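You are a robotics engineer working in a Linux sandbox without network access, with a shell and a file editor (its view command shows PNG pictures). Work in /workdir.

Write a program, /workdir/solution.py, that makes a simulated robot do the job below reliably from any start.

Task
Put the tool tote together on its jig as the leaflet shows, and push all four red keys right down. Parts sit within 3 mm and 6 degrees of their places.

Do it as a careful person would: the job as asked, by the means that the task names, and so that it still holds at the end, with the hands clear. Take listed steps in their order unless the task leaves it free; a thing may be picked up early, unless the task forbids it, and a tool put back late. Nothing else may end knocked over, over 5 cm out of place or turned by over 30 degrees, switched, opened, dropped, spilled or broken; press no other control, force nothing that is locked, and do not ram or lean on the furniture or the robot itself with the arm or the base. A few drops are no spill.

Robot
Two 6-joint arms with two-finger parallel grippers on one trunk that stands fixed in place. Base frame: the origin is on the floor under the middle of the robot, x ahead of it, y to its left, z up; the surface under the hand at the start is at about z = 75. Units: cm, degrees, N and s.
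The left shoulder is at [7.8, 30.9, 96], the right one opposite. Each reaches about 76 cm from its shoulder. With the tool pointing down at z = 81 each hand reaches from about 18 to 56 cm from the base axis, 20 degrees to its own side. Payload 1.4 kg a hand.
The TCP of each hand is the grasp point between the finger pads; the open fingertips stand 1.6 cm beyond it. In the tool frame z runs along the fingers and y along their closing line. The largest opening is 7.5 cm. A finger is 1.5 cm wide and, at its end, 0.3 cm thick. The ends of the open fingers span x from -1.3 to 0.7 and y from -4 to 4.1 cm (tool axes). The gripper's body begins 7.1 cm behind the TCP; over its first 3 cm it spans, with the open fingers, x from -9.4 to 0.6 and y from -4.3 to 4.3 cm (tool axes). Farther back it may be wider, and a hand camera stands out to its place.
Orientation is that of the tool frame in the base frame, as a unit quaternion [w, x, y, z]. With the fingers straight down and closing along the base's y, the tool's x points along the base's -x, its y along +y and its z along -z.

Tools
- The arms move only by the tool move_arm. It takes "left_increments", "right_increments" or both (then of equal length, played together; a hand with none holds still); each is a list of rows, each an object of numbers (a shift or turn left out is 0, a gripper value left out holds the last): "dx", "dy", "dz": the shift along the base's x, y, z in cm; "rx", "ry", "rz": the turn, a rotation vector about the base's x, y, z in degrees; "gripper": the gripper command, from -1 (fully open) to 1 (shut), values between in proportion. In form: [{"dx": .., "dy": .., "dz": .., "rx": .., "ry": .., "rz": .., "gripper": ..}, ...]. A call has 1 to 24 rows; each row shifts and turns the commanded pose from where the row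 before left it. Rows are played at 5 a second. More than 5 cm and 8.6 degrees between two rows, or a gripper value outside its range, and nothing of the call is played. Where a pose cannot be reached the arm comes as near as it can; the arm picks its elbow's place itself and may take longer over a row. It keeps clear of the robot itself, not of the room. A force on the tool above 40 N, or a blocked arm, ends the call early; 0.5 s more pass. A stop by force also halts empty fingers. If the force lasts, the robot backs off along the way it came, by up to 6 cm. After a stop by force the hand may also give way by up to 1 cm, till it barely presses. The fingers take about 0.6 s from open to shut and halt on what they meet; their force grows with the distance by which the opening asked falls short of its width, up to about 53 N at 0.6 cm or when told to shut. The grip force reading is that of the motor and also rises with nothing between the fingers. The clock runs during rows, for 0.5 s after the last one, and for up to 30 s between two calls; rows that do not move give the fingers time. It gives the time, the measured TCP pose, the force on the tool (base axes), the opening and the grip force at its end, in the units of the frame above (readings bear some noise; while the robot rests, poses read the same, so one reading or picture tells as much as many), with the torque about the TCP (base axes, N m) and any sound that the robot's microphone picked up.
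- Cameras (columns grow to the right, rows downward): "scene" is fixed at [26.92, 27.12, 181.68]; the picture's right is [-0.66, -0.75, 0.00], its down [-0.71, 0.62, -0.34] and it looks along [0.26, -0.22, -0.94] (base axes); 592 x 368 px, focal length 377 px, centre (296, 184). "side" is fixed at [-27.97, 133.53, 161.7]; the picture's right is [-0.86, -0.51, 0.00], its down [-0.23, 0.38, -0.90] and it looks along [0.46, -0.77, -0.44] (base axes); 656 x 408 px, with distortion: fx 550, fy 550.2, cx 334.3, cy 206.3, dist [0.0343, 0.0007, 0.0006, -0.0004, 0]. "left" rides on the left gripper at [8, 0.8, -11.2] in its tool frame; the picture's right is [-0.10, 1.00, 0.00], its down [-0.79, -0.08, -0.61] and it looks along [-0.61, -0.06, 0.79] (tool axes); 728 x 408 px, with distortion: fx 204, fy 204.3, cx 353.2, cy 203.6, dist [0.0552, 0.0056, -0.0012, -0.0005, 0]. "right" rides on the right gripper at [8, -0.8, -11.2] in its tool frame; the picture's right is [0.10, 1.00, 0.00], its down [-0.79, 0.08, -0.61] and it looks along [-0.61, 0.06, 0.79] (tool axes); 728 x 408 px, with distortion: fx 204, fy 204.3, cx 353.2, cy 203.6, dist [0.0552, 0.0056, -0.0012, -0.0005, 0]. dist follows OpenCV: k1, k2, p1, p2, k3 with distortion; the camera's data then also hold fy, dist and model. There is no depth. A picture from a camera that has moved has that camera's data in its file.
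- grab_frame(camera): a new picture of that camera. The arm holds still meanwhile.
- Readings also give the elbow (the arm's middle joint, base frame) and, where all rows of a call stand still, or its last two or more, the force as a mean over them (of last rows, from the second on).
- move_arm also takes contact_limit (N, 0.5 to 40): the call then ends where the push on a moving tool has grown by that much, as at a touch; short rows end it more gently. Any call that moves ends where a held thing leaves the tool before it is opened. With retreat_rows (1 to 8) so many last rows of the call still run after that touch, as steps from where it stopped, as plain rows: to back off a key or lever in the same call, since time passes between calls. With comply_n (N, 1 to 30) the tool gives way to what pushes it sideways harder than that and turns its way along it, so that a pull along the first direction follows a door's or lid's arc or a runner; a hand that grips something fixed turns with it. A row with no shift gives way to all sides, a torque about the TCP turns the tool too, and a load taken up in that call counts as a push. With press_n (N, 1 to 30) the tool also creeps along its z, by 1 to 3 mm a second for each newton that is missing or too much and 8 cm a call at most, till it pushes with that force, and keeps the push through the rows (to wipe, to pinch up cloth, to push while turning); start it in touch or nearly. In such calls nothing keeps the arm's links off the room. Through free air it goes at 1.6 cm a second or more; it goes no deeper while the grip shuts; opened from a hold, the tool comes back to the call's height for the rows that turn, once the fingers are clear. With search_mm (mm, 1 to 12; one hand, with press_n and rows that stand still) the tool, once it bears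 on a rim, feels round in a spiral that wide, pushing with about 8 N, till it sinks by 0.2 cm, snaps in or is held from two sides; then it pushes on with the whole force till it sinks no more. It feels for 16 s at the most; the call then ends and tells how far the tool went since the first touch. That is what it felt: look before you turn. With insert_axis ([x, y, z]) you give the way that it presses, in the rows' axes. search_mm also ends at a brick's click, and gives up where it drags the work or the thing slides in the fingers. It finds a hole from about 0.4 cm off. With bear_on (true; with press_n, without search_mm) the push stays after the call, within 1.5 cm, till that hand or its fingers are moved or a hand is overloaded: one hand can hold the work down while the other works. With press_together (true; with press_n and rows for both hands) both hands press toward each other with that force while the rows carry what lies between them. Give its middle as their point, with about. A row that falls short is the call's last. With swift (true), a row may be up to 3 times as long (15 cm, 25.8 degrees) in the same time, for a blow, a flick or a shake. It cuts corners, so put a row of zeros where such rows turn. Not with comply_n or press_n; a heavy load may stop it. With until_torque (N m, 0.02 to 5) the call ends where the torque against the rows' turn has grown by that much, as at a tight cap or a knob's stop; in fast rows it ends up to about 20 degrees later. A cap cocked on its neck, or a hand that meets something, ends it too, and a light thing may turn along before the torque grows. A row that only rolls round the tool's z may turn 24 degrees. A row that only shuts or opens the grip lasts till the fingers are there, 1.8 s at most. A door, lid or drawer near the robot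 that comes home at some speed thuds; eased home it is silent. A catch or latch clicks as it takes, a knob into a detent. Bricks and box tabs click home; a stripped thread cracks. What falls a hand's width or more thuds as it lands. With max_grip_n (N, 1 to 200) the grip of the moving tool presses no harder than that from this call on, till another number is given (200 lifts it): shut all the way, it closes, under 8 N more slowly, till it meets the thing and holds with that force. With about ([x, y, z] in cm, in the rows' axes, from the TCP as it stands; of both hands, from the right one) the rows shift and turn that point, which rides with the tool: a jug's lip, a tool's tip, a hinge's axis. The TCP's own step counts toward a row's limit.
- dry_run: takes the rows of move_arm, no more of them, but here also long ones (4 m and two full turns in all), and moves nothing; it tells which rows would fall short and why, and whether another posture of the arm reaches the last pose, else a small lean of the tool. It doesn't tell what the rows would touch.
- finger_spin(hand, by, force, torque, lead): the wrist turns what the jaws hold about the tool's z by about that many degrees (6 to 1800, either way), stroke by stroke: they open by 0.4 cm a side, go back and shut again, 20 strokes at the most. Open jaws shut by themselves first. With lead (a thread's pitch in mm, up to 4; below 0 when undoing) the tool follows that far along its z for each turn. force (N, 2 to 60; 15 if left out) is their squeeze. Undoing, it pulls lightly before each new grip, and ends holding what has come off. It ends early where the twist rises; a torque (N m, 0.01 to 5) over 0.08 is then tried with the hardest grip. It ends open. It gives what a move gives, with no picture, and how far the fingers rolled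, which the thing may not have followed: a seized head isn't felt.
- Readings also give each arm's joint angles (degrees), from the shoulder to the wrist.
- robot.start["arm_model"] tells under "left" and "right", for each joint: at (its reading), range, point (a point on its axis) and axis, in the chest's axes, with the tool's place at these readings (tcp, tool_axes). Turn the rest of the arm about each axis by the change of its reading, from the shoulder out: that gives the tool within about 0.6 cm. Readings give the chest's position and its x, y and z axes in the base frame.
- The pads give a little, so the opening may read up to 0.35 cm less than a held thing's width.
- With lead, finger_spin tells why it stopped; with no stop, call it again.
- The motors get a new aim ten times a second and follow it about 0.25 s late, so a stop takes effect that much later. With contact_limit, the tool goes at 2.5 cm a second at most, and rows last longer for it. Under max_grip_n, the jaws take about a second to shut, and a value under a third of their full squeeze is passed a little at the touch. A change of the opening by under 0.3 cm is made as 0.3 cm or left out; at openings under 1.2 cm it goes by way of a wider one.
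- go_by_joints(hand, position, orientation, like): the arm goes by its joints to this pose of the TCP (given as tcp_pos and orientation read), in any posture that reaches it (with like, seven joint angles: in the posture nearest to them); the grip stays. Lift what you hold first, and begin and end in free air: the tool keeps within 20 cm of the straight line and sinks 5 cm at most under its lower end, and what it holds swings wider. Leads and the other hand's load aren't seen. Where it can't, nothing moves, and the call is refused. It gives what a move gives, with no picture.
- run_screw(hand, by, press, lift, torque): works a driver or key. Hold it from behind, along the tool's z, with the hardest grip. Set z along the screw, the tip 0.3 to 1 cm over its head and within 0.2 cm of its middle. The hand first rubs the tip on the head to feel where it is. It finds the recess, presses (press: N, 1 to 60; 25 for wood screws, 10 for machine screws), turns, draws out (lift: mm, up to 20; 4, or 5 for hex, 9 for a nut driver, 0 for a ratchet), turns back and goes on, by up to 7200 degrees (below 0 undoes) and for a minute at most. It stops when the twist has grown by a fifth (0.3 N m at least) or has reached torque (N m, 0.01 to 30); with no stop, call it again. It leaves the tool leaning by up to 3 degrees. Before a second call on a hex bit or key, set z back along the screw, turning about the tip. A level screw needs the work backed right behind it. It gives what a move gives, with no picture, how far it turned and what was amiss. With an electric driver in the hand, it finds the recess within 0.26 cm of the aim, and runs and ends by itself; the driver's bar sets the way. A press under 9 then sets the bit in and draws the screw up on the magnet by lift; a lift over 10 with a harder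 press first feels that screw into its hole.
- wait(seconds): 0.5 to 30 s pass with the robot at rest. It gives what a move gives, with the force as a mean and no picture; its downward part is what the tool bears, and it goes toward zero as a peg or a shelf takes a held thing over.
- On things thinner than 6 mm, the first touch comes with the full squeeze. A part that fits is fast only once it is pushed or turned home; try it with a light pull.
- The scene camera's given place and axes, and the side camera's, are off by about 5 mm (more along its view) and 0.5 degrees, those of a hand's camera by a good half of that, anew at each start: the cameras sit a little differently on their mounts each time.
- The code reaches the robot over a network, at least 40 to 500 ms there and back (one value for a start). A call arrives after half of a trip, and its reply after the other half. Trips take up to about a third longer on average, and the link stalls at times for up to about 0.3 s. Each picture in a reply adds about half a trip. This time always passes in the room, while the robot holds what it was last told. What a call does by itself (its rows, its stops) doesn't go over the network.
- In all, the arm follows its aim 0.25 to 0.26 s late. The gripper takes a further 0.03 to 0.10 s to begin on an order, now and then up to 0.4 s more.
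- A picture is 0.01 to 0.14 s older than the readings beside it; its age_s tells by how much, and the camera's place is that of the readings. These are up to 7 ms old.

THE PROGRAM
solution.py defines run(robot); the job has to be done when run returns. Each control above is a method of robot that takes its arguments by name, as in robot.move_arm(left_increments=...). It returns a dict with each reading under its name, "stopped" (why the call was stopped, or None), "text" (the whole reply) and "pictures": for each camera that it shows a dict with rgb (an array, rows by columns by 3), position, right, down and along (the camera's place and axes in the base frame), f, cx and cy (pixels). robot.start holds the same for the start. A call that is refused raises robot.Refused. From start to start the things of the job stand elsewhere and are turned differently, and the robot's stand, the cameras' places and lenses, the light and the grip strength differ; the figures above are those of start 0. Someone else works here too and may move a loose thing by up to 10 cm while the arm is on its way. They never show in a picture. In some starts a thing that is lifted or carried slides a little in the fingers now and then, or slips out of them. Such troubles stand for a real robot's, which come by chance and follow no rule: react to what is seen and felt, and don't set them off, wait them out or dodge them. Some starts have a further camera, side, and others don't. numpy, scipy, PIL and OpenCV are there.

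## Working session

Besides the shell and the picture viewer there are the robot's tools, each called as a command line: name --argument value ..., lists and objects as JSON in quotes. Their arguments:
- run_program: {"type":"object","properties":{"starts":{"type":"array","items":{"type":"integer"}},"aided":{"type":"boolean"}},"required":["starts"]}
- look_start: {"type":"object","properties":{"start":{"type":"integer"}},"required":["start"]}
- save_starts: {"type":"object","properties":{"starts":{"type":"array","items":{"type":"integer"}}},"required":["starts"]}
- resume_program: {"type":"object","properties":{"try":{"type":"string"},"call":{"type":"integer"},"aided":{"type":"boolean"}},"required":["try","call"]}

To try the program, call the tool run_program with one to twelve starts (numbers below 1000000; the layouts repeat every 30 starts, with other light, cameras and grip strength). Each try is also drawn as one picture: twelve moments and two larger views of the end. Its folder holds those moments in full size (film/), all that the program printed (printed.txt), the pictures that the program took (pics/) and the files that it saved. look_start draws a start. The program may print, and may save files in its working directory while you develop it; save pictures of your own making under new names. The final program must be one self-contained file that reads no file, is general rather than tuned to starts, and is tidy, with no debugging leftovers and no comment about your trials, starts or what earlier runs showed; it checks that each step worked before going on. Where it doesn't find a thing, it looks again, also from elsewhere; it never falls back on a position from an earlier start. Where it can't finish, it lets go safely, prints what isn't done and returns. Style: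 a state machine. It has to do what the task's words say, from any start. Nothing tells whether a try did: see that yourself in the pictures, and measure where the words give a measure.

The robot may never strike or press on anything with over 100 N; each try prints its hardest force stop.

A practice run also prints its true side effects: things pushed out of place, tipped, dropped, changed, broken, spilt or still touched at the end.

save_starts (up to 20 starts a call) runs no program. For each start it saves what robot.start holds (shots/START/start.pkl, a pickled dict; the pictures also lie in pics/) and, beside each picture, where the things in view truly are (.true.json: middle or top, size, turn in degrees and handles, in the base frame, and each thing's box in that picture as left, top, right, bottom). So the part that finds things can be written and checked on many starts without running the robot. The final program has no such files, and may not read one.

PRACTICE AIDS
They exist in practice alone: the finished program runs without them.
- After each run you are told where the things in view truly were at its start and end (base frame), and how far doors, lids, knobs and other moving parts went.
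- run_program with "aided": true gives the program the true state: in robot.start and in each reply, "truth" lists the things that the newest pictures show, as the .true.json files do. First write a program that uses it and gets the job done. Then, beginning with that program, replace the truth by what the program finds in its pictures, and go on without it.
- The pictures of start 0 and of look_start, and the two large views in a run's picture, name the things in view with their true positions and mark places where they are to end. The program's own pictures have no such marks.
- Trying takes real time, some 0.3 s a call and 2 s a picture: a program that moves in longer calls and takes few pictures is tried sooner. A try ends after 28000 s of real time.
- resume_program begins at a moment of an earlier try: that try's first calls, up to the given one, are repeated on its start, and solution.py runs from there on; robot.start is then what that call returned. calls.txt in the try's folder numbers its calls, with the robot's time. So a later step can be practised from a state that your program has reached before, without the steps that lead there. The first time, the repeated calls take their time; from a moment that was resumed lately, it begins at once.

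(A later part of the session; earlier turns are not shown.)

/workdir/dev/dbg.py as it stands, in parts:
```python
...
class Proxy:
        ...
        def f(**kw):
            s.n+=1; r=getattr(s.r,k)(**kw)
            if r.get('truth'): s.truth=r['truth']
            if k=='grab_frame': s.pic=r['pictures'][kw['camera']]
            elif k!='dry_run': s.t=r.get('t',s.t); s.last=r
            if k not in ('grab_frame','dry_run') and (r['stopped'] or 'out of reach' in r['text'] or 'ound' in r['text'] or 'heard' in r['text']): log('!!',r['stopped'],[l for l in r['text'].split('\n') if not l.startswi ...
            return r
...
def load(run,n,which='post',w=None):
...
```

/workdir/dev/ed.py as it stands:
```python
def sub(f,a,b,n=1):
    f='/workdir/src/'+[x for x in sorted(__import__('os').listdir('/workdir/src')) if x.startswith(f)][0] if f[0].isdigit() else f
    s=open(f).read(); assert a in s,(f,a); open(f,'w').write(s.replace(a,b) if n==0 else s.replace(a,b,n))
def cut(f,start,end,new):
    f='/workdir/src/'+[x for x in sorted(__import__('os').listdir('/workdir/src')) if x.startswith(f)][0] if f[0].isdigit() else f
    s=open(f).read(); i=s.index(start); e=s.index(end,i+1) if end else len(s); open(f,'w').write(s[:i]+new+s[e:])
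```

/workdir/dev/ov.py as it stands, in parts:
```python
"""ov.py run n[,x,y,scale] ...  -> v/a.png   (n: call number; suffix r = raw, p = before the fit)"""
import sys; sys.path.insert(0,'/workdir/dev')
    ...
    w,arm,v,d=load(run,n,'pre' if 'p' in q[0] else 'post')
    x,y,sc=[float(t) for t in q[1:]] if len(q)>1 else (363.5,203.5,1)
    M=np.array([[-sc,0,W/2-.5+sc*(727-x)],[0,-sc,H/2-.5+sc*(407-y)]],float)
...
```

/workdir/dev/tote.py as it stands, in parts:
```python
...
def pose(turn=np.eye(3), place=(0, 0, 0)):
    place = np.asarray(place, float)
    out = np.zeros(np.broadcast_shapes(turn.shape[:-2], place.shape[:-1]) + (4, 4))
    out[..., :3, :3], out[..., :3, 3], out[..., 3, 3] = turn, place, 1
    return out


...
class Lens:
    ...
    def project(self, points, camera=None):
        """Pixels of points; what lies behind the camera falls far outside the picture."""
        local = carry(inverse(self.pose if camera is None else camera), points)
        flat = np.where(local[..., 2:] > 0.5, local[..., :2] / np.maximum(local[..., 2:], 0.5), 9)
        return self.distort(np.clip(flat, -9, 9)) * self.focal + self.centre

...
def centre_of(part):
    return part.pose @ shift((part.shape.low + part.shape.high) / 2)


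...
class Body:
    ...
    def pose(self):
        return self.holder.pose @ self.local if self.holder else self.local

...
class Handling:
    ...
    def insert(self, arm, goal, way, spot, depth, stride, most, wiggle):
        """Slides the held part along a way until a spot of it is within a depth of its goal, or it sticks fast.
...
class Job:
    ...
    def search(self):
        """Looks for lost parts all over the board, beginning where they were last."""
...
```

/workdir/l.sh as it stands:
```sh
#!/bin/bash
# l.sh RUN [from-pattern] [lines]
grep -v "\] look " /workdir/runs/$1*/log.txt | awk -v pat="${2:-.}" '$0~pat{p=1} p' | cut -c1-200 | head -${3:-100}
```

run_program --starts '[1,2,3,25]' --aided true

```text
start 1: the program ran to its end; ended at 855 s after 549 calls; force stops 0; side effects: none; picture: runs/022_start1/film.png
truly, at the start (base frame, cm): tote end middle [51.5, -24.2, 83.4], turned -90.0 degrees; tote handle middle [45.5, 39.0, 76.9], turned 0.0 degrees; tote end middle [51.5, 20.2, 83.4], turned 90.0 degrees; tenon key middle [29.9, 27.5, 76.8], turned 20.0 degrees; tote side middle [46.5, -32.0, 78.6], turned 0.0 degrees; tenon key middle [42.1, 24.4, 76.8], turned -148.0 degrees; tote side middle [46.5, -38.0, 78.6], turned 180.0 degrees; tenon key middle [28.0, 21.2, 76.8], turned -2.0 degrees; tote divider middle [51.5, 27.0, 78.5], turned 0.0 degrees; tenon key middle [36.8, 7.2, 76.8], turned 80.0 degrees; tote divider middle [51.5, 32.5, 78.5], turned 0.0 degrees
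truly, at the end (base frame, cm): tote end middle [46.4, -12.8, 83.4], turned -91.0 degrees; tote handle middle [46.5, 9.6, 88.3], turned -91.0 degrees; tote end middle [46.5, 8.7, 83.4], turned 90.0 degrees; tenon key middle [46.5, 10.1, 79.7], turned -90.0 degrees; tote side middle [37.2, -1.7, 76.6], turned 89.0 degrees; tenon key middle [42.1, 24.4, 76.8], turned -148.0 degrees; tote side middle [51.4, -2.3, 82.4], turned -90.0 degrees; tenon key middle [28.0, 21.2, 76.8], turned -2.0 degrees; tote divider middle [46.3, -5.6, 82.3], turned -2.0 degrees; tenon key middle [46.4, -14.3, 79.7], turned 90.0 degrees; tote divider middle [46.2, 1.5, 82.3], turned -3.0 degrees
right key of the bottom, fetch: the right arm was stopped: out of reach
right key of the bottom, fetch: the right arm was stopped: out of reach
right key of the bottom, fetch: the right arm was stopped: out of reach
handle, regrip: no clear way for the right arm
handle, regrip: no clear way for the right arm
handle, regrip: no clear way for the right arm
handle, regrip: no clear way for the right arm
handle, regrip: no clear way for the right arm
handle, regrip: no clear way for the right arm
handle, regrip: no clear way for the right arm
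handle, regrip: no clear way for the right arm
handle, regrip: no clear way for the right arm
handle, regrip: no clear way for the right arm
handle, regrip: no clear way for the right arm
Not done: left key of the bottom, near side, handle, left key of the handle, right key of the handle

start 2: the program ran to its end; ended at 846 s after 538 calls; force stops 0; side effects: none; picture: runs/022_start2/film.png
truly, at the start (base frame, cm): tote end middle [56.5, -24.2, 83.4], turned -90.0 degrees; tote handle middle [42.5, 43.7, 76.9], turned 7.0 degrees; tote end middle [56.5, 20.2, 83.4], turned 90.0 degrees; tenon key middle [44.4, 30.6, 76.8], turned 97.0 degrees; tote side middle [51.5, -32.0, 78.6], turned 0.0 degrees; tenon key middle [33.4, 23.8, 76.8], turned -81.0 degrees; tote side middle [51.5, -38.0, 78.6], turned 180.0 degrees; tenon key middle [33.0, 20.3, 76.8], turned -11.0 degrees; tote divider middle [56.5, 27.0, 78.5], turned 0.0 degrees; tenon key middle [39.5, 15.2, 76.8], turned 86.0 degrees; tote divider middle [56.5, 32.5, 78.5], turned 0.0 degrees; tote bottom middle [51.5, -2.0, 78.7], turned -90.0 degrees; tool tote jig board middle [49.0, -2.0, 77.2], turned -90.0 degrees
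truly, at the end (base frame, cm): tote end middle [51.4, -12.8, 83.4], turned -90.0 degrees; tote handle middle [42.5, 43.7, 76.9], turned 7.0 degrees; tote end middle [51.7, 8.8, 83.4], turned 89.0 degrees; tenon key middle [51.3, -14.2, 79.7], turned 90.0 degrees; tote side middle [41.3, -1.7, 76.6], turned 90.0 degrees; tenon key middle [33.4, 23.8, 76.8], turned -81.0 degrees; tote side middle [56.5, -2.1, 82.4], turned -91.0 degrees; tenon key middle [33.0, 20.3, 76.8], turned -11.0 degrees; tote divider middle [56.5, 27.0, 78.5], turned 0.0 degrees; tenon key middle [51.7, 10.2, 79.7], turned -91.0 degrees; tote divider middle [56.5, 32.5, 78.5], turned 0.0 degrees
near side, check_fit: the near side is not in its place
near side, regrip: the fingers did not close on the side
near side, regrip: the fingers did not close on the side
near side, regrip: the fingers did not close on the side
near side, regrip: the fingers did not close on the side
near side, regrip: the fingers did not close on the side
near side, regrip: the fingers did not close on the side
near side, regrip: the fingers did not close on the side
near side, regrip: the fingers did not close on the side
near side, regrip: the fingers did not close on the side
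near side, regrip: the fingers did not close on the side
Not done: near side, right divider, left divider, handle, left key of the handle, right key of the handle

start 3: the program ran to its end; ended at 954 s after 594 calls; force stops 0; side effects: none; picture: runs/022_start3/film.png
truly, at the start (base frame, cm): tote end middle [56.5, -19.2, 83.4], turned -90.0 degrees; tote handle middle [50.5, 44.0, 76.9], turned 0.0 degrees; tote end middle [56.5, 25.2, 83.4], turned 90.0 degrees; tenon key middle [49.2, 36.4, 76.8], turned -32.0 degrees; tote side middle [51.5, -27.0, 78.6], turned 0.0 degrees; tenon key middle [33.7, 32.0, 76.8], turned 166.0 degrees; tote side middle [51.5, -33.0, 78.6], turned 180.0 degrees; tenon key middle [31.3, 26.8, 76.8], turned 0.0 degrees; tote divider middle [56.5, 32.0, 78.5], turned 0.0 degrees; tenon key middle [41.4, 13.9, 76.8], turned -65.0 degrees; tote divider middle [56.5, 37.5, 78.5], turned 0.0 degrees; tote bottom middle [51.5, 3.0, 78.7], turned -90.0 degrees; tool tote jig board middle [49.0, 3.0, 77.2], turned -90.0 degrees
truly, at the end (base frame, cm): tote end middle [51.4, -7.8, 83.4], turned -90.0 degrees; tote handle middle [51.5, 15.0, 88.2], turned -90.0 degrees; tote end middle [51.5, 13.8, 83.4], turned 90.0 degrees; tenon key middle [49.2, 36.4, 76.8], turned -32.0 degrees; tote side middle [46.4, 2.9, 82.4], turned 90.0 degrees; tenon key middle [51.4, -9.2, 79.7], turned 90.0 degrees; tote side middle [56.4, 2.9, 82.4], turned -90.0 degrees; tenon key middle [31.2, 26.8, 76.7], turned 0.0 degrees; tote divider middle [51.4, -0.6, 82.3], turned 0.0 degrees; tenon key middle [51.5, 15.2, 79.7], turned -90.0 degrees; tote divider middle [51.4, 6.4, 82.3], turned 0.0 degrees
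handle, regrip: no way to take the handle again
handle, regrip: no way to take the handle again
handle, regrip: no way to take the handle again
handle, regrip: no way to take the handle again
handle, regrip: no way to take the handle again
handle, regrip: no way to take the handle again
handle, regrip: no way to take the handle again
handle, regrip: no way to take the handle again
handle, regrip: no way to take the handle again
handle, regrip: no way to take the handle again
handle, regrip: no way to take the handle again
Not done: handle, left key of the handle, right key of the handle

start 25: the program ran to its end; ended at 964 s after 607 calls; force stops 0; side effects: none; picture: runs/022_start25/film.png
truly, at the start (base frame, cm): tote end middle [56.5, -24.2, 83.4], turned -90.0 degrees; tote handle middle [50.9, 45.1, 76.7], turned 12.0 degrees; tote end middle [56.5, 20.2, 83.4], turned 90.0 degrees; tenon key middle [46.6, 32.9, 76.8], turned -67.0 degrees; tote side middle [51.5, -32.0, 78.6], turned 0.0 degrees; tenon key middle [38.1, 26.1, 76.8], turned -81.0 degrees; tote side middle [51.5, -38.0, 78.6], turned -180.0 degrees; tenon key middle [47.9, 24.0, 76.8], turned 144.0 degrees; tote divider middle [56.5, 27.0, 78.5], turned 0.0 degrees; tenon key middle [49.0, 15.8, 76.8], turned 78.0 degrees; tote divider middle [56.5, 32.5, 78.5], turned 0.0 degrees; tote bottom middle [51.5, -2.0, 78.7], turned -90.0 degrees; tool tote jig board middle [49.0, -2.0, 77.2], turned -90.0 degrees
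truly, at the end (base frame, cm): tote end middle [51.6, -12.9, 83.4], turned -90.0 degrees; tote handle middle [51.5, 9.8, 88.3], turned -89.0 degrees; tote end middle [51.5, 8.8, 83.4], turned 90.0 degrees; tenon key middle [46.6, 32.9, 76.8], turned -66.0 degrees; tote side middle [46.5, -2.1, 82.4], turned 90.0 degrees; tenon key middle [38.1, 26.1, 76.8], turned -80.0 degrees; tote side middle [56.5, -2.1, 82.4], turned -90.0 degrees; tenon key middle [51.5, -14.3, 79.7], turned 90.0 degrees; tote divider middle [51.6, -5.6, 82.3], turned 0.0 degrees; tenon key middle [51.5, 10.2, 79.7], turned -90.0 degrees; tote divider middle [51.4, 1.4, 82.3], turned 0.0 degrees; tote bottom middle [51.5, -2.1, 78.7], turned -90.0 degrees; tool tote jig board middle [49.0, -2.0, 77.2], turned -90.0 degrees; tool tote leaflet middle [82.2, 15.6, 88.3], turned -101.0 degrees
right key of the bottom, fetch: the fingers did not close on the key
handle, regrip: no clear way for the right arm
handle, regrip: no clear way for the right arm
handle, regrip: no clear way for the right arm
handle, regrip: no clear way for the right arm
handle, regrip: no clear way for the right arm
handle, regrip: no clear way for the right arm
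handle, regrip: no clear way for the right arm
handle, regrip: no clear way for the right arm
handle, regrip: no clear way for the right arm
handle, regrip: no clear way for the right arm
handle, regrip: no clear way for the right arm
Not done: handle, left key of the handle, right key of the handle
handle, finish: no clear way for the right arm
```

```bash
cd /workdir; ./l.sh 022_start2 "== fetch near side" 62 | grep -v "slide . *to"
```

```text
/workdir/runs/022_start2/log.txt:[343] == fetch near side t=580
/workdir/runs/022_start2/log.txt:[345]  travel l (-27.48 51.18 26.91) miss (0.17 0.08 0.03 | 0.1 -0.2 0.2) room 5
/workdir/runs/022_start2/log.txt:[348]  travel r (-2.21 -29.98 8.04) miss (-0.07 0.10 -0.08 | -0.2 0.4 -0.0) room 59
/workdir/runs/022_start2/log.txt:[349]  confirm side (-0.00 -30.06 0.00) true(0.0 -30.0 2.5 y0 t0) est-true(-0.01 -0.04 0.00)
/workdir/runs/022_start2/log.txt:[351]  confirm side (-0.01 -30.04 0.00) true(0.0 -30.0 2.5 y0 t0) est-true(-0.01 -0.02 0.00)
/workdir/runs/022_start2/log.txt:[355]  grip r 0 -> 0.91
/workdir/runs/022_start2/log.txt:[355]  took right side merit 1.00 open 3.2 []
/workdir/runs/022_start2/log.txt:[357]  recapture right side False 0.51
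/workdir/runs/022_start2/log.txt:[357]  watch side at (5.02 -29.97 -1.72 | -0.8 -0.7 -89.9) inhand (-0.30 -0.03 0.04 | 0.5 -0.7 0.1) true(0.0 -29.9 4.6 y0 t1) est-true(-0.04 -0.08 -0.02)
/workdir/runs/022_start2/log.txt:[357] == carry_over near side t=605
/workdir/runs/022_start2/log.txt:[360]  travel r (-5.09 -1.71 17.51) miss (-0.15 -0.02 0.11 | -0.0 0.1 -0.1) room 23
/workdir/runs/022_start2/log.txt:[360] == fit_side near side t=615
/workdir/runs/022_start2/log.txt:[362]  travel l (-13.79 12.42 23.73) miss (-0.06 0.12 -0.19 | 0.3 0.0 -0.1) room 26
/workdir/runs/022_start2/log.txt:[362]  observer (-25.66 13.13 31.09)
/workdir/runs/022_start2/log.txt:[364]  recapture right side False 0.41
/workdir/runs/022_start2/log.txt:[364]  watch side at (0.10 0.17 9.04 | -0.1 -0.1 0.4) inhand (-0.30 -0.03 0.11 | 0.5 -0.4 0.0) true(-5.1 0.1 15.4 y90 t0) est-true(0.12 0.01 -0.06)
/workdir/runs/022_start2/log.txt:[368]  recapture left side False 0.59
/workdir/runs/022_start2/log.txt:[369]  recapture right side False 0.40
/workdir/runs/022_start2/log.txt:[369]  watch side at (0.21 -0.14 8.56 | -0.3 0.2 -0.2) inhand (-0.28 -0.04 0.06 | 0.4 -0.3 -0.0) true(-4.9 -0.2 14.9 y90 t0) est-true(0.04 0.00 -0.04)
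/workdir/runs/022_start2/log.txt:[371]  recapture left side False 0.60
/workdir/runs/022_start2/log.txt:[372]  recapture right side True 0.50
/workdir/runs/022_start2/log.txt:[373]  recapture left side True 0.68
/workdir/runs/022_start2/log.txt:[374]  recapture right side True 0.54
/workdir/runs/022_start2/log.txt:[374]  watch side at (0.11 -0.07 8.74 | 0.2 0.1 0.2) inhand (-0.26 -0.05 -0.14 | 0.1 -0.4 -0.0) true(-5.0 0.0 14.9 y90 t0) est-true(0.03 -0.15 0.14)
/workdir/runs/022_start2/log.txt:[375]  stroke f [-0. -0. -0.]  to (0.15 0.00 8.14 |  at (0.25 0.00 8.42 | 0.2 -0.2 -0.1) F [ 0.  0. -0.]
/workdir/runs/022_start2/log.txt:[376]  stroke f [-0. -0. -0.]  to (0.15 0.00 7.82 |  at (0.06 -0.05 8.00 | 0.1 0.2 -0.1) F [1. 0. 0.]
/workdir/runs/022_start2/log.txt:[377]  stroke f [-0. -0. -0.]  to (0.15 0.00 7.40 |  at (-0.09 0.07 7.58 | 0.5 0.6 0.1) F [2. 1. 1.]
/workdir/runs/022_start2/log.txt:[378]  stroke f [-0. -0. -0.]  to (0.15 0.00 7.15 |  at (-0.21 0.15 7.30 | 0.6 0.7 0.2) F [-0. -0.  0.]
/workdir/runs/022_start2/log.txt:[379]  stroke f [-0. -0. -0.]  to (0.15 0.00 7.15 |  at (-0.16 0.15 7.31 | 0.6 0.5 0.4) F [1. 0. 0.]
/workdir/runs/022_start2/log.txt:[380]  stroke f [-0. -0. -1.] W to (0.15 0.00 7.15 |  at (-0.38 -0.08 6.99 | -0.0 0.9 0.4) F [-2. -1. -0.]
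/workdir/runs/022_start2/log.txt:[381]  recapture left side True 0.68
/workdir/runs/022_start2/log.txt:[382]  recapture right side True 0.60
/workdir/runs/022_start2/log.txt:[383]  recapture left side False 0.62
/workdir/runs/022_start2/log.txt:[384]  recapture right side False 0.57
/workdir/runs/022_start2/log.txt:[384]  watch side at (-0.52 0.27 6.97 | 0.9 1.3 0.5) inhand (-0.36 -0.04 0.02 | -0.2 -1.2 0.4) true(-5.6 0.1 13.2 y91 t1) est-true(0.07 0.06 0.07)
/workdir/runs/022_start2/log.txt:[385]  stroke f [-0. -0. -0.]  to (0.15 0.00 6.37 |  at (-0.55 0.36 6.69 | 1.1 1.2 0.7) F [2. 0. 2.]
/workdir/runs/022_start2/log.txt:[386]  stroke f [-0. -0. -0.]  to (0.15 0.00 6.09 |  at (-0.57 0.50 6.54 | 1.4 1.2 0.8) F [1. 1. 1.]
/workdir/runs/022_start2/log.txt:[387]  stroke f [-0. -0. -1.] W to (0.15 0.00 5.94 |  at (-0.59 0.51 6.44 | 1.2 1.2 0.8) F [-1. -0.  2.]
/workdir/runs/022_start2/log.txt:[388]  stroke f [-0. -0. -2.] W to (0.15 0.00 5.84 |  at (-1.23 0.15 5.61 | 0.6 2.5 0.9) F [-4. -2.  1.]
/workdir/runs/022_start2/log.txt:[390]  recapture right side False 0.56
/workdir/runs/022_start2/log.txt:[390]  watch side at (-1.31 0.23 5.60 | 0.0 2.4 1.5) inhand (-0.37 -0.04 0.06 | -0.2 -0.6 0.0) true(-6.3 0.1 11.9 y92 t2) est-true(0.02 0.06 -0.00)
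/workdir/runs/022_start2/log.txt:[391]  stroke f [-0. -0. -0.]  to (0.00 0.00 5.00 |  at (-1.30 0.58 5.39 | 1.3 2.0 1.1) F [1. 1. 2.]
/workdir/runs/022_start2/log.txt:[392]  stroke f [-0. -0. -1.] W to (0.00 0.00 4.79 |  at (-1.19 0.40 5.28 | 1.0 2.1 1.2) F [-1.  0.  2.]
/workdir/runs/022_start2/log.txt:[393]  stroke f [-0. -0. -2.] W to (0.00 0.00 4.68 |  at (-1.53 0.38 4.79 | 1.0 2.6 1.1) F [ 0. -0.  4.]
/workdir/runs/022_start2/log.txt:[394]  stroke f [-0. -0. -1.] W to (0.00 0.00 4.19 |  at (-1.50 0.34 4.32 | 0.7 2.6 1.1) F [-2.  0.  1.]
/workdir/runs/022_start2/log.txt:[395]  stroke f [-0. -0. -0.]  to (0.00 0.00 3.72 |  at (-1.56 0.40 3.75 | 0.8 2.7 1.3) F [-2.  0.  1.]
/workdir/runs/022_start2/log.txt:[396]  stroke f [-0. -0. -0.]  to (0.00 0.00 3.15 |  at (-1.57 0.42 3.31 | 0.9 2.5 1.3) F [-2.  0.  2.]
/workdir/runs/022_start2/log.txt:[397]  stroke f [-0. -0. -0.]  to (0.00 0.00 2.85 |  at (-1.57 0.40 2.95 | 0.9 2.5 1.3) F [-2.  1.  0.]
/workdir/runs/022_start2/log.txt:[398]  recapture left side False 0.61
/workdir/runs/022_start2/log.txt:[399]  recapture right side False 0.56
/workdir/runs/022_start2/log.txt:[399]  watch side at (-1.70 0.47 2.85 | 0.8 2.4 1.8) inhand (-0.36 -0.04 0.07 | -0.2 -0.6 -0.3) true(-6.6 0.2 9.3 y92 t3) est-true(-0.05 0.17 -0.15)
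/workdir/runs/022_start2/log.txt:[400]  stroke f [-0. -0. -0.]  to (0.00 0.00 2.25 |  at (-1.78 0.46 2.26 | 0.8 2.9 1.6) F [-1.  1.  0.]
/workdir/runs/022_start2/log.txt:[401]  stroke f [-0. -0. -0.]  to (0.00 0.00 1.66 |  at (-1.77 0.50 2.00 | 0.8 2.8 1.6) F [-2.  1.  1.]
```

```bash
cd /workdir; sed -i 's#grep -v "\\] look " /workdir/runs/$1\*/log.txt#grep -v "\\] look " /workdir/runs/$1/log.txt#' l.sh; cat l.sh; ./l.sh 022_start1 "== fit_side near side" 50 | grep -v "slide . *to\|recapture" | head -22 | sed 's/inhand ([^)]*)//'; grep "== next_slot\|== seat_key" runs/022_start1/log.txt | cut -c1-200
```

```text
#!/bin/bash
# l.sh RUN [from-pattern] [lines]
grep -v "\] look " /workdir/runs/$1/log.txt | awk -v pat="${2:-.}" '$0~pat{p=1} p' | cut -c1-200 | head -${3:-100}
[338] == fit_side near side t=519
[340]  travel l (-14.50 12.82 23.54) miss (-0.06 -0.11 0.14 | -0.1 -0.2 0.0) room 21
[340]  observer (-25.75 13.50 30.53)
[344]  watch side at (0.13 -0.29 9.31 | -1.0 -0.3 0.2)  true(-5.0 0.1 15.5 y90 t0) est-true(0.03 -0.37 0.11)
[353]  watch side at (0.21 0.06 9.06 | 0.2 0.1 0.2)  true(-4.9 0.5 15.1 y90 t1) est-true(0.04 -0.48 0.26)
[360]  watch side at (0.10 -0.03 8.50 | 0.2 -0.0 -0.0)  true(-5.0 0.3 14.6 y89 t1) est-true(0.03 -0.37 0.20)
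[361]  stroke f [-0. -0. -0.]  to (0.15 0.00 7.90 |  at (0.04 0.11 8.05 | 0.2 0.2 0.0) F [-2. -1.  0.]
[362]  stroke f [-0. -0. -0.]  to (0.15 0.00 7.45 |  at (-0.01 0.29 7.82 | 0.7 0.4 0.2) F [0. 0. 0.]
[363]  stroke f [-0. -0. -1.] W to (0.15 0.00 7.22 |  at (-0.44 0.02 7.09 | 0.1 1.2 0.3) F [-4. -1. -0.]
[367]  watch side at (-0.54 0.27 7.25 | 1.2 1.4 0.4)  true(-5.6 0.5 13.2 y90 t1) est-true(0.06 -0.29 0.35)
[368]  stroke f [-0. -0. -0.]  to (0.15 0.00 6.65 |  at (-0.43 0.48 7.17 | 1.3 0.9 0.9) F [-1. -1.  2.]
[369]  stroke f [-0. -0. -1.] W to (0.15 0.00 6.57 |  at (-0.74 0.39 6.71 | 0.9 1.8 0.8) F [-3. -2.  1.]
[370]  stroke f [-0. -0. -0.]  to (0.15 0.00 6.11 |  at (-0.65 0.55 6.63 | 1.4 1.6 0.8) F [-0.  0.  3.]
[371]  stroke f [-0. -0. -1.] W to (0.15 0.00 6.03 |  at (-0.94 0.44 6.13 | 1.2 1.8 1.1) F [-4. -2.  1.]
[372]  stroke f [-0. -0. -0.]  to (0.15 0.00 5.75 |  at (-0.94 0.63 6.15 | 1.4 2.0 1.0) F [-2. -1.  0.]
[373]  stroke f [-0. -0. -1.] W to (0.15 0.00 5.75 |  at (-1.16 0.45 5.77 | 0.8 2.4 0.8) F [-4. -1.  1.]
[377]  watch side at (-1.36 0.91 5.56 | 0.6 2.2 1.4)  true(-6.2 0.8 11.8 y91 t3) est-true(-0.10 0.10 0.06)
[378]  stroke f [-0. -0. -0.]  to (0.00 0.00 4.96 |  at (-1.31 0.94 5.36 | 1.9 2.2 1.8) F [-1.  0.  2.]
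[379]  stroke f [-0. -0. -1.] W to (0.00 0.00 4.76 |  at (-1.41 0.88 5.15 | 2.0 2.4 1.5) F [-6. -3. -1.]
[380]  stroke f [-0. -0. -2.] W to (0.00 0.00 4.55 |  at (-1.84 0.20 3.87 | -0.2 3.3 1.3) F [-3.  0.  0.]
[381]  stroke f [-0. -0. -1.] W to (0.00 0.00 3.27 |  at (-1.85 0.30 3.00 | 0.3 3.3 1.3) F [-6. -2. -1.]
[382]  stroke f [-0. -0. -0.]  to (0.00 0.00 2.85 |  at (-1.87 0.39 2.77 | 0.4 3.4 1.3) F [-2.  1.  0.]
[17] == next_slot bottom t=37 (0.01 -0.01 0.01 | -0.0 -0.1 -0.0) true(0.0 0.0 2.6 y-90 t0) est-true(-0.00 -0.01 0.06)
[71] == next_slot left end t=104 (0.03 -0.38 0.26 | -0.9 0.3 -1.3) true(-0.1 10.6 7.3 y90 t0) est-true(0.18 -0.16 0.26)
[124] == next_slot right end t=172 (-0.01 0.17 -0.02 | 0.7 0.1 0.6) true(-0.1 -10.7 7.3 y-90 t0) est-true(0.10 0.09 -0.02)
[183] == seat_key left key of the bottom t=267 (0.02 0.08 -0.15 | 1.1 0.2 -0.2) true(0.0 12.2 3.6 y-90 t0) est-true(0.02 -0.02 -0.15)
[195] == next_slot left key of the bottom t=283 (0.03 0.08 -0.15 | 1.1 0.2 -0.2) true(0.0 12.2 3.6 y-90 t0) est-true(0.03 -0.02 -0.15)
[204] == next_slot right key of the bottom t=306
[209] == next_slot right key of the bottom t=317
[214] == next_slot right key of the bottom t=328
[255] == seat_key right key of the bottom t=397 (-0.12 0.11 0.06 | -2.2 0.1 0.0) true(-0.1 -12.2 3.6 y89 t0) est-true(-0.02 0.21 0.06)
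[263] == next_slot right key of the bottom t=409 (-0.12 0.09 0.06 | -2.1 0.1 0.0) true(-0.1 -12.2 3.6 y89 t0) est-true(-0.02 0.19 0.06)
[321] == next_slot far side t=484 (-0.06 -0.04 -0.06 | 0.2 -0.3 -0.4) true(4.9 -0.1 6.3 y-90 t0) est-true(0.03 0.05 -0.06)
[395] == next_slot near side t=590 (-0.35 0.19 -0.16 | 0.3 0.8 -0.3) true(-9.3 0.3 0.5 y89 t90) est-true(3.98 -0.13 5.64)
[445] == next_slot right divider t=672 (-0.09 0.14 0.02 | -0.3 0.4 -1.5) true(-0.1 -3.4 6.2 y-2 t0) est-true(0.02 0.05 0.02)
[482] == next_slot left divider t=728 (-0.04 0.15 -0.02 | -0.6 -0.0 -1.5) true(-0.2 3.7 6.2 y-1 t0) est-true(0.15 -0.03 -0.02)
[544] == next_slot handle t=835
[546] == next_slot handle t=838
[546] == next_slot handle t=838
[546] == next_slot handle t=838
[546] == next_slot handle t=838
[546] == next_slot handle t=838
[546] == next_slot handle t=838
[546] == next_slot handle t=838
[546] == next_slot handle t=838
[546] == next_slot handle t=838
```

```bash
cd /workdir; for s in 2 3 25; do grep "== next_slot" runs/022_start$s/log.txt | cut -c1-200 | tail -n +2 | head -8; done; python dev/ov.py 022_start2 368 369 368,400,200,3 369,400,150,2
```

```text
[75] == next_slot left end t=118 (0.06 -0.09 0.04 | -0.0 -0.2 -0.2) true(0.0 10.6 7.3 y90 t0) est-true(0.03 0.01 0.04)
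[127] == next_slot right end t=186 (-0.07 -0.08 0.10 | 0.1 0.2 -0.4) true(-0.1 -10.8 7.3 y-90 t0) est-true(0.06 0.00 0.10)
[203] == next_slot left key of the bottom t=329 (0.04 -0.02 -0.05 | 1.3 -0.2 -0.4) true(0.0 12.1 3.6 y-90 t0) est-true(0.04 -0.02 -0.05)
[283] == next_slot right key of the bottom t=480 (-0.10 -0.08 -0.06 | 0.8 0.4 0.2) true(-0.1 -12.2 3.6 y90 t0) est-true(-0.00 0.02 -0.06)
[343] == next_slot far side t=580 (0.00 -0.09 0.03 | -0.1 -0.6 0.0) true(4.9 -0.1 6.3 y-90 t0) est-true(0.08 0.01 0.03)
[422] == next_slot near side t=709
[432] == next_slot near side t=725
[442] == next_slot near side t=736
[67] == next_slot left end t=99 (-0.14 0.13 0.43 | 0.7 1.6 0.4) true(-0.1 10.7 7.3 y90 t0) est-true(0.17 0.05 0.42)
[120] == next_slot right end t=168 (-0.06 0.17 -0.03 | 0.4 0.1 0.3) true(-0.1 -10.6 7.3 y-90 t0) est-true(0.06 0.03 -0.03)
[177] == next_slot left key of the bottom t=258 (-0.03 0.09 -0.08 | 0.1 0.2 0.1) true(0.0 12.2 3.6 y-90 t0) est-true(-0.03 -0.01 -0.08)
[256] == next_slot right key of the bottom t=406 (-0.04 0.02 0.01 | -0.1 0.2 -0.1) true(0.0 -12.0 3.6 y90 t0) est-true(-0.04 -0.08 0.01)
[332] == next_slot far side t=528 (-0.06 0.03 -0.04 | -0.3 0.4 -0.4) true(4.9 0.0 6.3 y-91 t0) est-true(0.06 0.05 -0.04)
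[395] == next_slot near side t=636 (0.00 0.18 0.04 | 0.0 0.7 -0.1) true(-5.0 0.2 6.3 y90 t0) est-true(0.04 -0.02 0.04)
[461] == next_slot right divider t=752 (-0.21 0.28 -0.21 | 1.0 -0.2 -2.6) true(-0.1 -3.4 6.2 y-1 t0) est-true(-0.12 0.14 -0.21)
[505] == next_slot left divider t=817 (0.00 0.13 -0.02 | 0.3 0.5 -1.4) true(-0.1 3.6 6.2 y-1 t0) est-true(0.12 0.02 -0.02)
[89] == next_slot left end t=139 (0.07 -0.06 0.49 | -0.1 -0.2 -0.1) true(0.0 10.7 7.3 y90 t0) est-true(0.05 -0.04 0.49)
[144] == next_slot right end t=207 (0.14 -0.07 -0.01 | -0.1 -0.1 -0.1) true(0.1 -10.8 7.3 y-90 t0) est-true(0.04 0.04 -0.01)
[200] == next_slot left key of the bottom t=299 (0.15 -0.07 -0.03 | 0.5 -0.1 -0.3) true(0.1 12.1 3.6 y-90 t0) est-true(0.05 -0.07 -0.03)
[219] == next_slot right key of the bottom t=343
[313] == next_slot right key of the bottom t=509 (0.09 -0.04 -0.13 | -0.7 -0.2 -0.7) true(0.0 -12.3 3.6 y90 t0) est-true(0.09 0.16 -0.13)
[374] == next_slot far side t=583 (-0.00 -0.09 -0.07 | -0.0 0.1 0.1) true(5.0 -0.2 6.3 y-90 t0) est-true(0.00 0.11 -0.07)
[443] == next_slot near side t=699 (-0.00 0.05 0.01 | 0.1 2.6 0.5) true(-5.0 0.1 6.3 y90 t0) est-true(0.11 -0.06 0.01)
[509] == next_slot right divider t=816 (-0.15 -0.04 -0.12 | 0.9 0.6 -1.4) true(0.1 -3.6 6.2 y-1 t0) est-true(-0.22 0.02 -0.12)
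```

View /workdir/v/a.png

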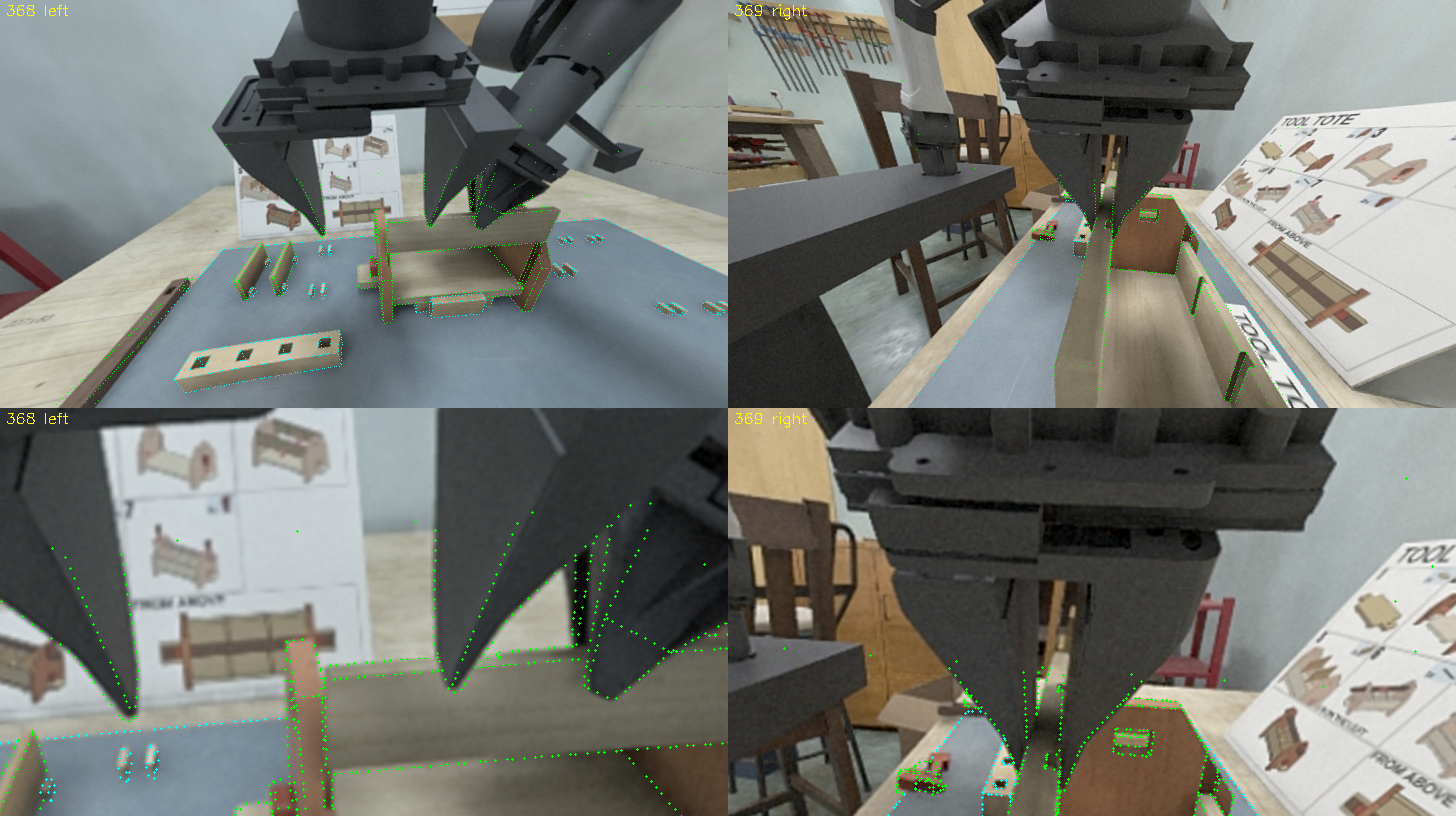

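```bash
cd /workdir; cat > dev/w.py <<'E'
"""w.py RUN... : compact table of held-part estimate errors (mm) per state"""
import sys,re,glob
for run in sys.argv[1:]:
  for d in sorted(glob.glob(f'/workdir/runs/{run}*')):
    print(d.split('/')[-1]); line=''
    for l in open(d+'/log.txt'):
        m=re.match(r'\[(\d+)\] == (fit_\w+|push_handle|carry_over|relay|fetch|release) (.*?) t=',l)
        if m:
            if ' ' in line.strip() and '|' in line: print(line)
            line=f' {m[1]} {m[3][:14]}:' if m[2].startswith(('fit','push')) else ''
        m=re.search(r' watch .*est-true\((.*?)\)',l)
        if m and line: line+=' %d,%d,%d|'%tuple(round(10*float(x)) for x in m[1].split())
        if ' stroke' in l and ' W ' in l and line: line+='w'
        if '##' in l and line: line+='!'
    if '|' in line: print(line)
E
python dev/w.py 022
```

```text
022_start1
 30 left end: 0,0,1| -1,0,0| 1,0,0| 0,0,0|w 0,1,1|w 1,0,0|w 1,0,1|
 88 right end: 0,0,1| 0,0,0| 1,0,0| 1,0,0| 0,0,1| 1,1,1|w 1,0,0|
 166 left key of th: 0,-1,0| 1,0,0| 0,0,0| 0,0,-2|
 239 right key of t: 0,1,-3| 0,1,-4| 0,4,-7|w 0,2,-7|
 280 far side: 0,0,0| 0,0,0| 0,0,0| 0,0,0| 0,1,0| -1,1,0|
 338 near side: 0,-4,1| 0,-5,3| 0,-4,2|w 1,-3,4|www -1,1,1|www -1,1,0| 0,0,0|
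 412 right divider: 0,0,0| 0,1,0| 0,0,0|w 0,0,0|
 458 left divider: 0,0,-1| 0,0,-1| 1,0,-1| 1,0,-1|
 501 handle: 0,1,-1| 0,1,0| 0,1,0|www 0,1,0| 0,0,1| 0,1,1|!
022_start2
 29 left end: 0,0,0| 0,0,1| 0,0,0| 0,0,0|w 0,1,0|w 0,0,0|w 0,0,1|
 92 right end: -1,0,0| 1,0,0| 0,0,0| 1,0,1| 0,-1,1| 0,0,1| 0,0,0|
 179 left key of th: 0,0,-2| 0,0,-3| 0,0,-3| 0,0,-3|
 250 right key of t: 0,0,0| 0,2,-3| 0,1,-4| 0,2,-8| 0,2,-8|
 297 far side: 0,0,-1| 1,-1,1|ww 1,0,0|w 0,0,0|ww 0,0,0|www 0,0,1|
 360 near side: 1,0,-1| 0,0,0| 0,-2,1|w 1,1,1|ww 0,1,0|www 0,2,-2|w 0,1,0|
022_start25
 55 left end: 0,-1,1| 0,0,1| 0,0,1|w 0,0,0|ww 0,-1,0|w 0,0,0|
 110 right end: -1,0,0| 1,0,1| 0,0,1| 0,0,0| 1,0,0| 0,0,0|
 165 left key of th: 0,-1,-1| 0,-1,0| 0,-1,-4| 1,-1,-5| 1,-1,-3| 0,-1,-3| 0,-1,-2|
 268 right key of t: 0,1,-2| 0,3,-6| 1,2,-5|w 0,2,-6|w 0,2,-9|
 328 far side: 0,1,0| 0,0,-2| 1,-1,3| 1,0,0| 1,0,0| 0,1,0|w 0,1,0|
 397 near side: 1,0,0| 1,0,0| 0,0,-1| 1,0,1| 0,0,-1| 0,-1,-1| 0,0,-1|
 461 right divider: 0,0,1| 0,1,1| 1,0,1|w 0,1,0|www 0,0,0|
 523 left divider: 0,1,0| 0,0,-1|ww 1,0,-1| 1,0,0|
 564 handle: 1,0,0| 0,1,0| 0,0,0| 1,1,0| 0,0,1|!
022_start3
 30 left end: 0,-1,0| 0,-1,0| 0,0,0|w 0,0,0|w 0,0,-1|w 0,0,0|
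 85 right end: 0,0,-2| 0,0,-1| 0,0,0| 0,0,0|w 1,0,0|w 1,0,0|w 1,0,0|
 149 left key of th: 0,-1,0| 0,-1,0| 0,-1,0| 0,-1,0| 0,0,0|
 230 right key of t: 0,0,0| 0,0,0| 0,0,0|w 0,0,0|
 275 far side: 1,-1,-1| 1,-1,1| 0,0,1| 1,0,0|w 1,0,0|ww 1,0,0| 0,1,0|ww 1,1,0|
 352 near side: 1,0,0| 0,0,0|w 0,0,0| 0,0,0| 0,-1,0|w 0,0,0|
 419 right divider: 1,1,1| 0,1,0| 0,1,0| 1,0,1|ww 1,0,0|w 1,0,0|
 476 left divider: 1,0,0| 1,0,0| 1,0,0|ww 1,0,-1| 1,0,0|
 542 handle: 0,0,-1| 0,0,0| 0,0,-1| 0,1,-1| 1,1,0| 0,0,1|w 0,0,0|!
```

```bash
cd /workdir; ./l.sh 022_start2 "== fetch right key" 100 | grep -v "slide . *to" | awk '/took right/{p=1} p' | head -32 | cut -c1-170; python - <<'E'
import sys; sys.path.insert(0,'dev')
from dbg import *
for n in (247,251,256):
    import glob
    have=sorted(int(f[-8:-4]) for f in glob.glob('runs/022_start2/L/0*.pkl')); n=max(h for h in have if h<=n)
    w,arm,v,d=load('runs/022_start2',n); print(n,v.project(arm.held.pose[None,:3,3]))
E
```

```text
[244]  took right key merit 0.81 open 4.4 []
[246]  recapture right key False 0.55
[246]  watch key at (-12.92 14.59 -0.67 | -57.9 -84.2 82.4) inhand (-0.12 -0.00 -0.00 | 0.0 0.0 0.1) true(-13.0 2.4 2.9 y98 t90) est-true(-0.00 0.02 0.06)
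[246] == carry_over right key of the bottom t=427
[250]  travel r (-0.08 -13.60 10.02) miss (0.00 -0.11 -0.09 | -0.3 0.0 0.5) room 22
[250] == fit_key right key of the bottom t=441
[251]  recapture right key False 0.42
[251]  watch key at (0.09 -0.45 4.38 | 0.3 -0.2 -0.5) inhand (-0.13 -0.01 0.00 | 0.0 0.1 0.2) true(0.0 -12.6 8.0 y90 t1) est-true(0.01 -0.02 -0.00)
[257]  recapture right key True 0.57
[258]  recapture right key False 0.51
[258]  watch key at (-0.09 0.06 2.78 | 0.2 0.2 0.1) inhand (-0.32 -0.00 0.37 | 0.1 0.2 0.1) true(-0.2 -12.3 6.7 y91 t1) est-true(0.02 0.17 -0.32)
[261]  recapture right key False 0.58
[261]  watch key at (0.03 -0.09 3.26 | 0.1 0.0 -0.1) inhand (-0.36 -0.01 0.44 | 0.1 0.0 0.1) true(-0.1 -12.4 7.3 y91 t1) est-true(0.04 0.12 -0.44)
[262]  stroke f [-0.  0. -0.]  to (0.00 0.00 2.56 |  at (-0.07 -0.09 2.66 | 0.1 -0.2 -0.1) F [-0.  0.  0.]
[263]  stroke f [-0.  0. -0.]  to (0.00 0.00 1.96 |  at (0.00 -0.07 1.89 | 0.0 -0.2 -0.1) F [-7.  1.  1.]
[264]  stroke f [-0.  0. -0.]  to (0.00 0.00 1.65 |  at (0.07 -0.05 1.72 | -0.0 -0.2 -0.1) F [-2. -0.  1.]
[265]  recapture right key True 0.53
[266]  recapture right key False 0.50
[266]  watch key at (0.07 -0.06 1.42 | -1.5 -0.2 -0.2) inhand (-0.53 -0.01 0.71 | 0.1 -1.6 0.2) true(0.0 -12.4 5.8 y90 t1) est-true(-0.02 0.15 -0.79)
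[267]  stroke f [-0. -0. -0.]  to (0.00 0.00 0.72 |  at (0.06 0.05 0.89 | 0.1 -0.4 0.0) F [0. 1. 0.]
[268]  stroke f [-0. -0. -0.]  to (0.00 0.00 0.19 |  at (0.03 0.02 0.41 | 0.3 -0.4 0.0) F [ 0. -0.  0.]
[269]  stroke f [-0. -0. -0.]  to (0.00 0.00 -0.05 | at (0.06 0.03 0.13 | 0.2 0.1 0.0) F [-2.  0.  1.]
[270]  stroke f [-0. -0. -0.]  to (0.00 0.00 -0.05 | at (-0.00 0.05 0.02 | 0.4 -0.1 0.1) F [ 2. -0.  1.]
[271]  recapture right key False 0.49
[271]  watch key at (0.01 0.10 0.01 | 0.3 -0.1 0.1) inhand (-0.55 -0.01 0.74 | 0.1 -1.7 0.2) true(-0.1 -12.3 4.4 y91 t2) est-true(0.01 0.21 -0.81)
[271] == release right key of the bottom t=462
[272]  grip r 3.29 -> 3.27
[274] == seat_key right key of the bottom t=466 (-0.10 -0.07 -0.06 | 0.7 0.4 0.2) true(-0.1 -12.2 3.6 y90 t0) est-true(0.00 0.03 -0.06)
[275]  grip r 0 -> 0.0
[281]  press [ 0.   2.4  4.8  8.4 12.  12.  12.   7.2  3.6  0. ] miss (-0.08 -0.05 -0.10 | -0.4 -0.0 0.0) F [-5. -0. -0.] true(-0.1 -12.2 3.6 y90 t0) est-true(-0.00 0.02 
[283] == check_fit right key of the bottom t=480 (-0.10 -0.08 -0.06 | 0.8 0.4 0.2) true(-0.1 -12.2 3.6 y90 t0) est-true(-0.00 0.02 -0.06)
[283] == next_slot right key of the bottom t=480 (-0.10 -0.08 -0.06 | 0.8 0.4 0.2) true(-0.1 -12.2 3.6 y90 t0) est-true(-0.00 0.02 -0.06)
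246 [[349.57 181.17]]
251 [[349.53 181.18]]
251 [[349.53 181.18]]
```

```bash
cd /workdir; python dev/ov.py 022_start2 251r,350,185,6 251,350,185,6 257,350,185,6 266,350,185,6
```

```text
(no output)
```

View /workdir/v/a.png

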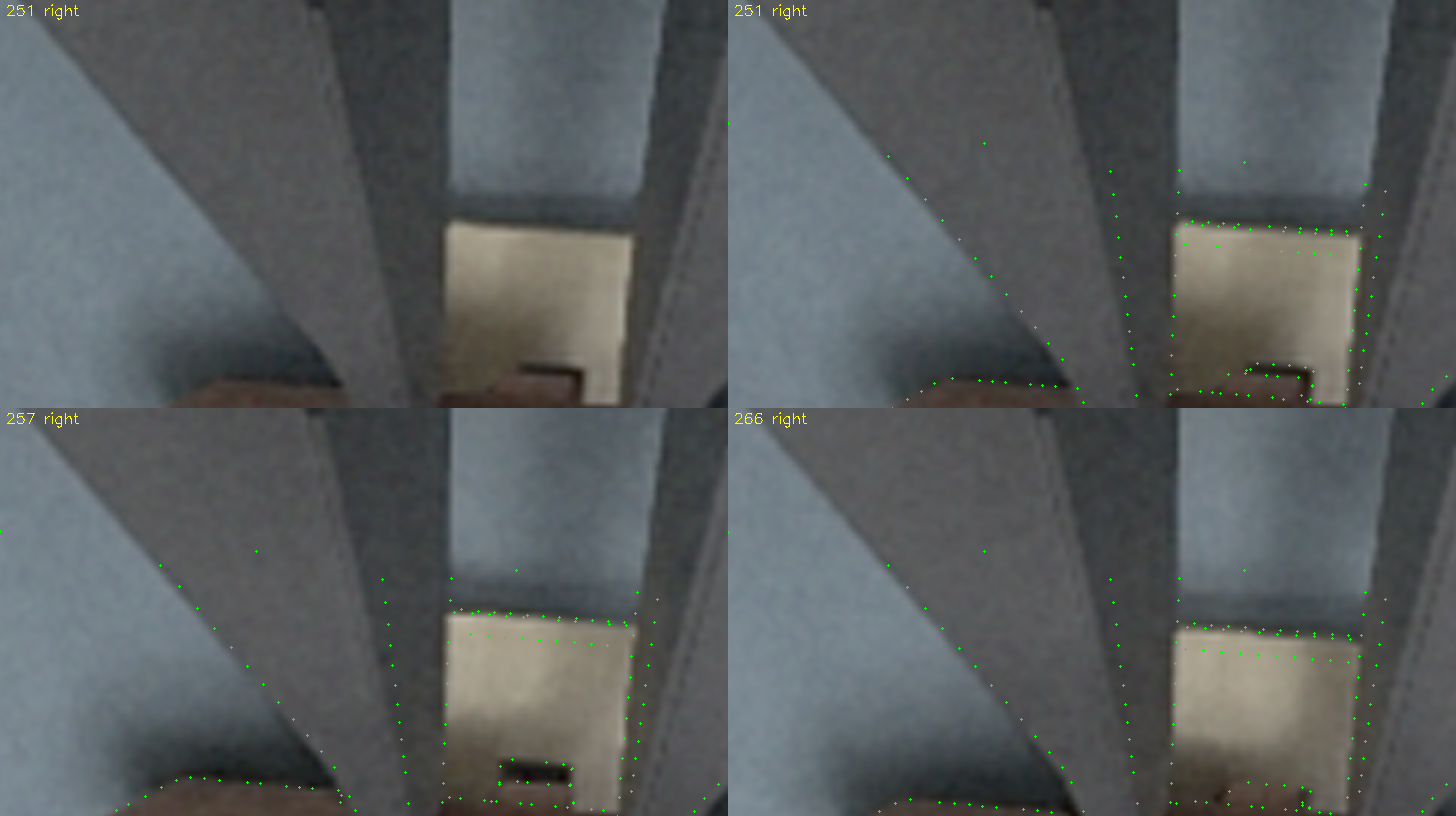

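```bash
cd /workdir; python dev/ov.py 022_start2 251r,335,140,5 251,335,140,5 266r,335,140,5 266,335,140,5
```

```text
(no output)
```

View /workdir/v/a.png

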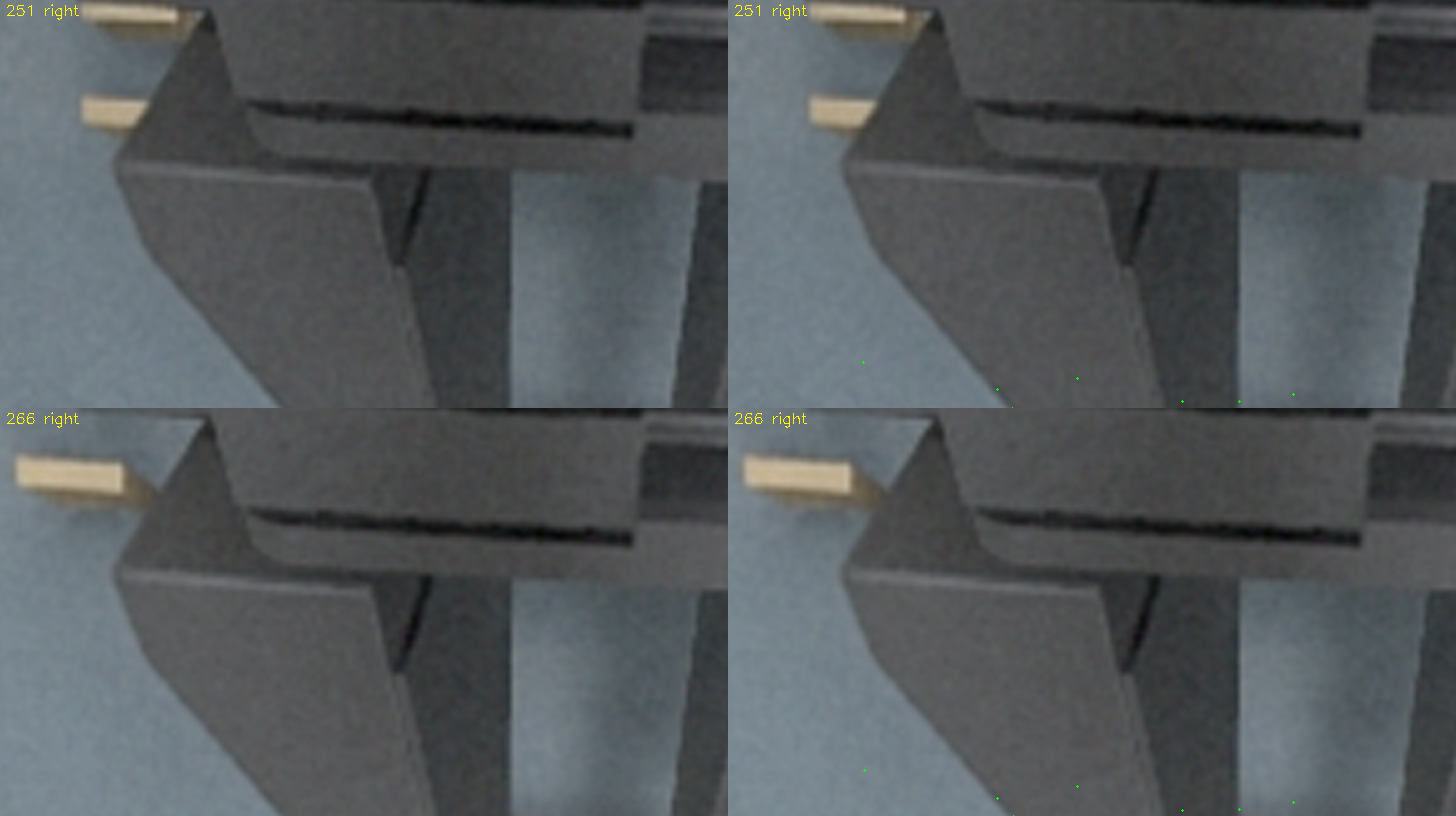

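```bash
cd /workdir; python - <<'E'
import sys; sys.path.insert(0,'dev')
from ed import *
sub('/workdir/dev/ov.py',"    x,y,sc=[float(t) for t in q[1:]] if len(q)>1 else (363.5,203.5,1)","""    if len(q) in (2,5):
        c=centre_of([a.held for a in w.arms if a.held][0])[None,:3,3] if len(q)==2 else np.array([[float(t) for t in q[1:4]]])
        x,y=np.array([727,407])-v.project(c)[0]; sc=float(q[-1])
    else: x,y,sc=[float(t) for t in q[1:]] if len(q)>1 else (363.5,203.5,1)""")
sub('/workdir/dev/ov.py','"""ov.py run n[,x,y,scale]','"""ov.py run n[,scale (centred on held part)|,x,y,scale|,X,Y,Z,scale]')
E
python dev/ov.py 022_start2 251r,5 251,5 266r,5 266,5
```

```text
(no output)
```

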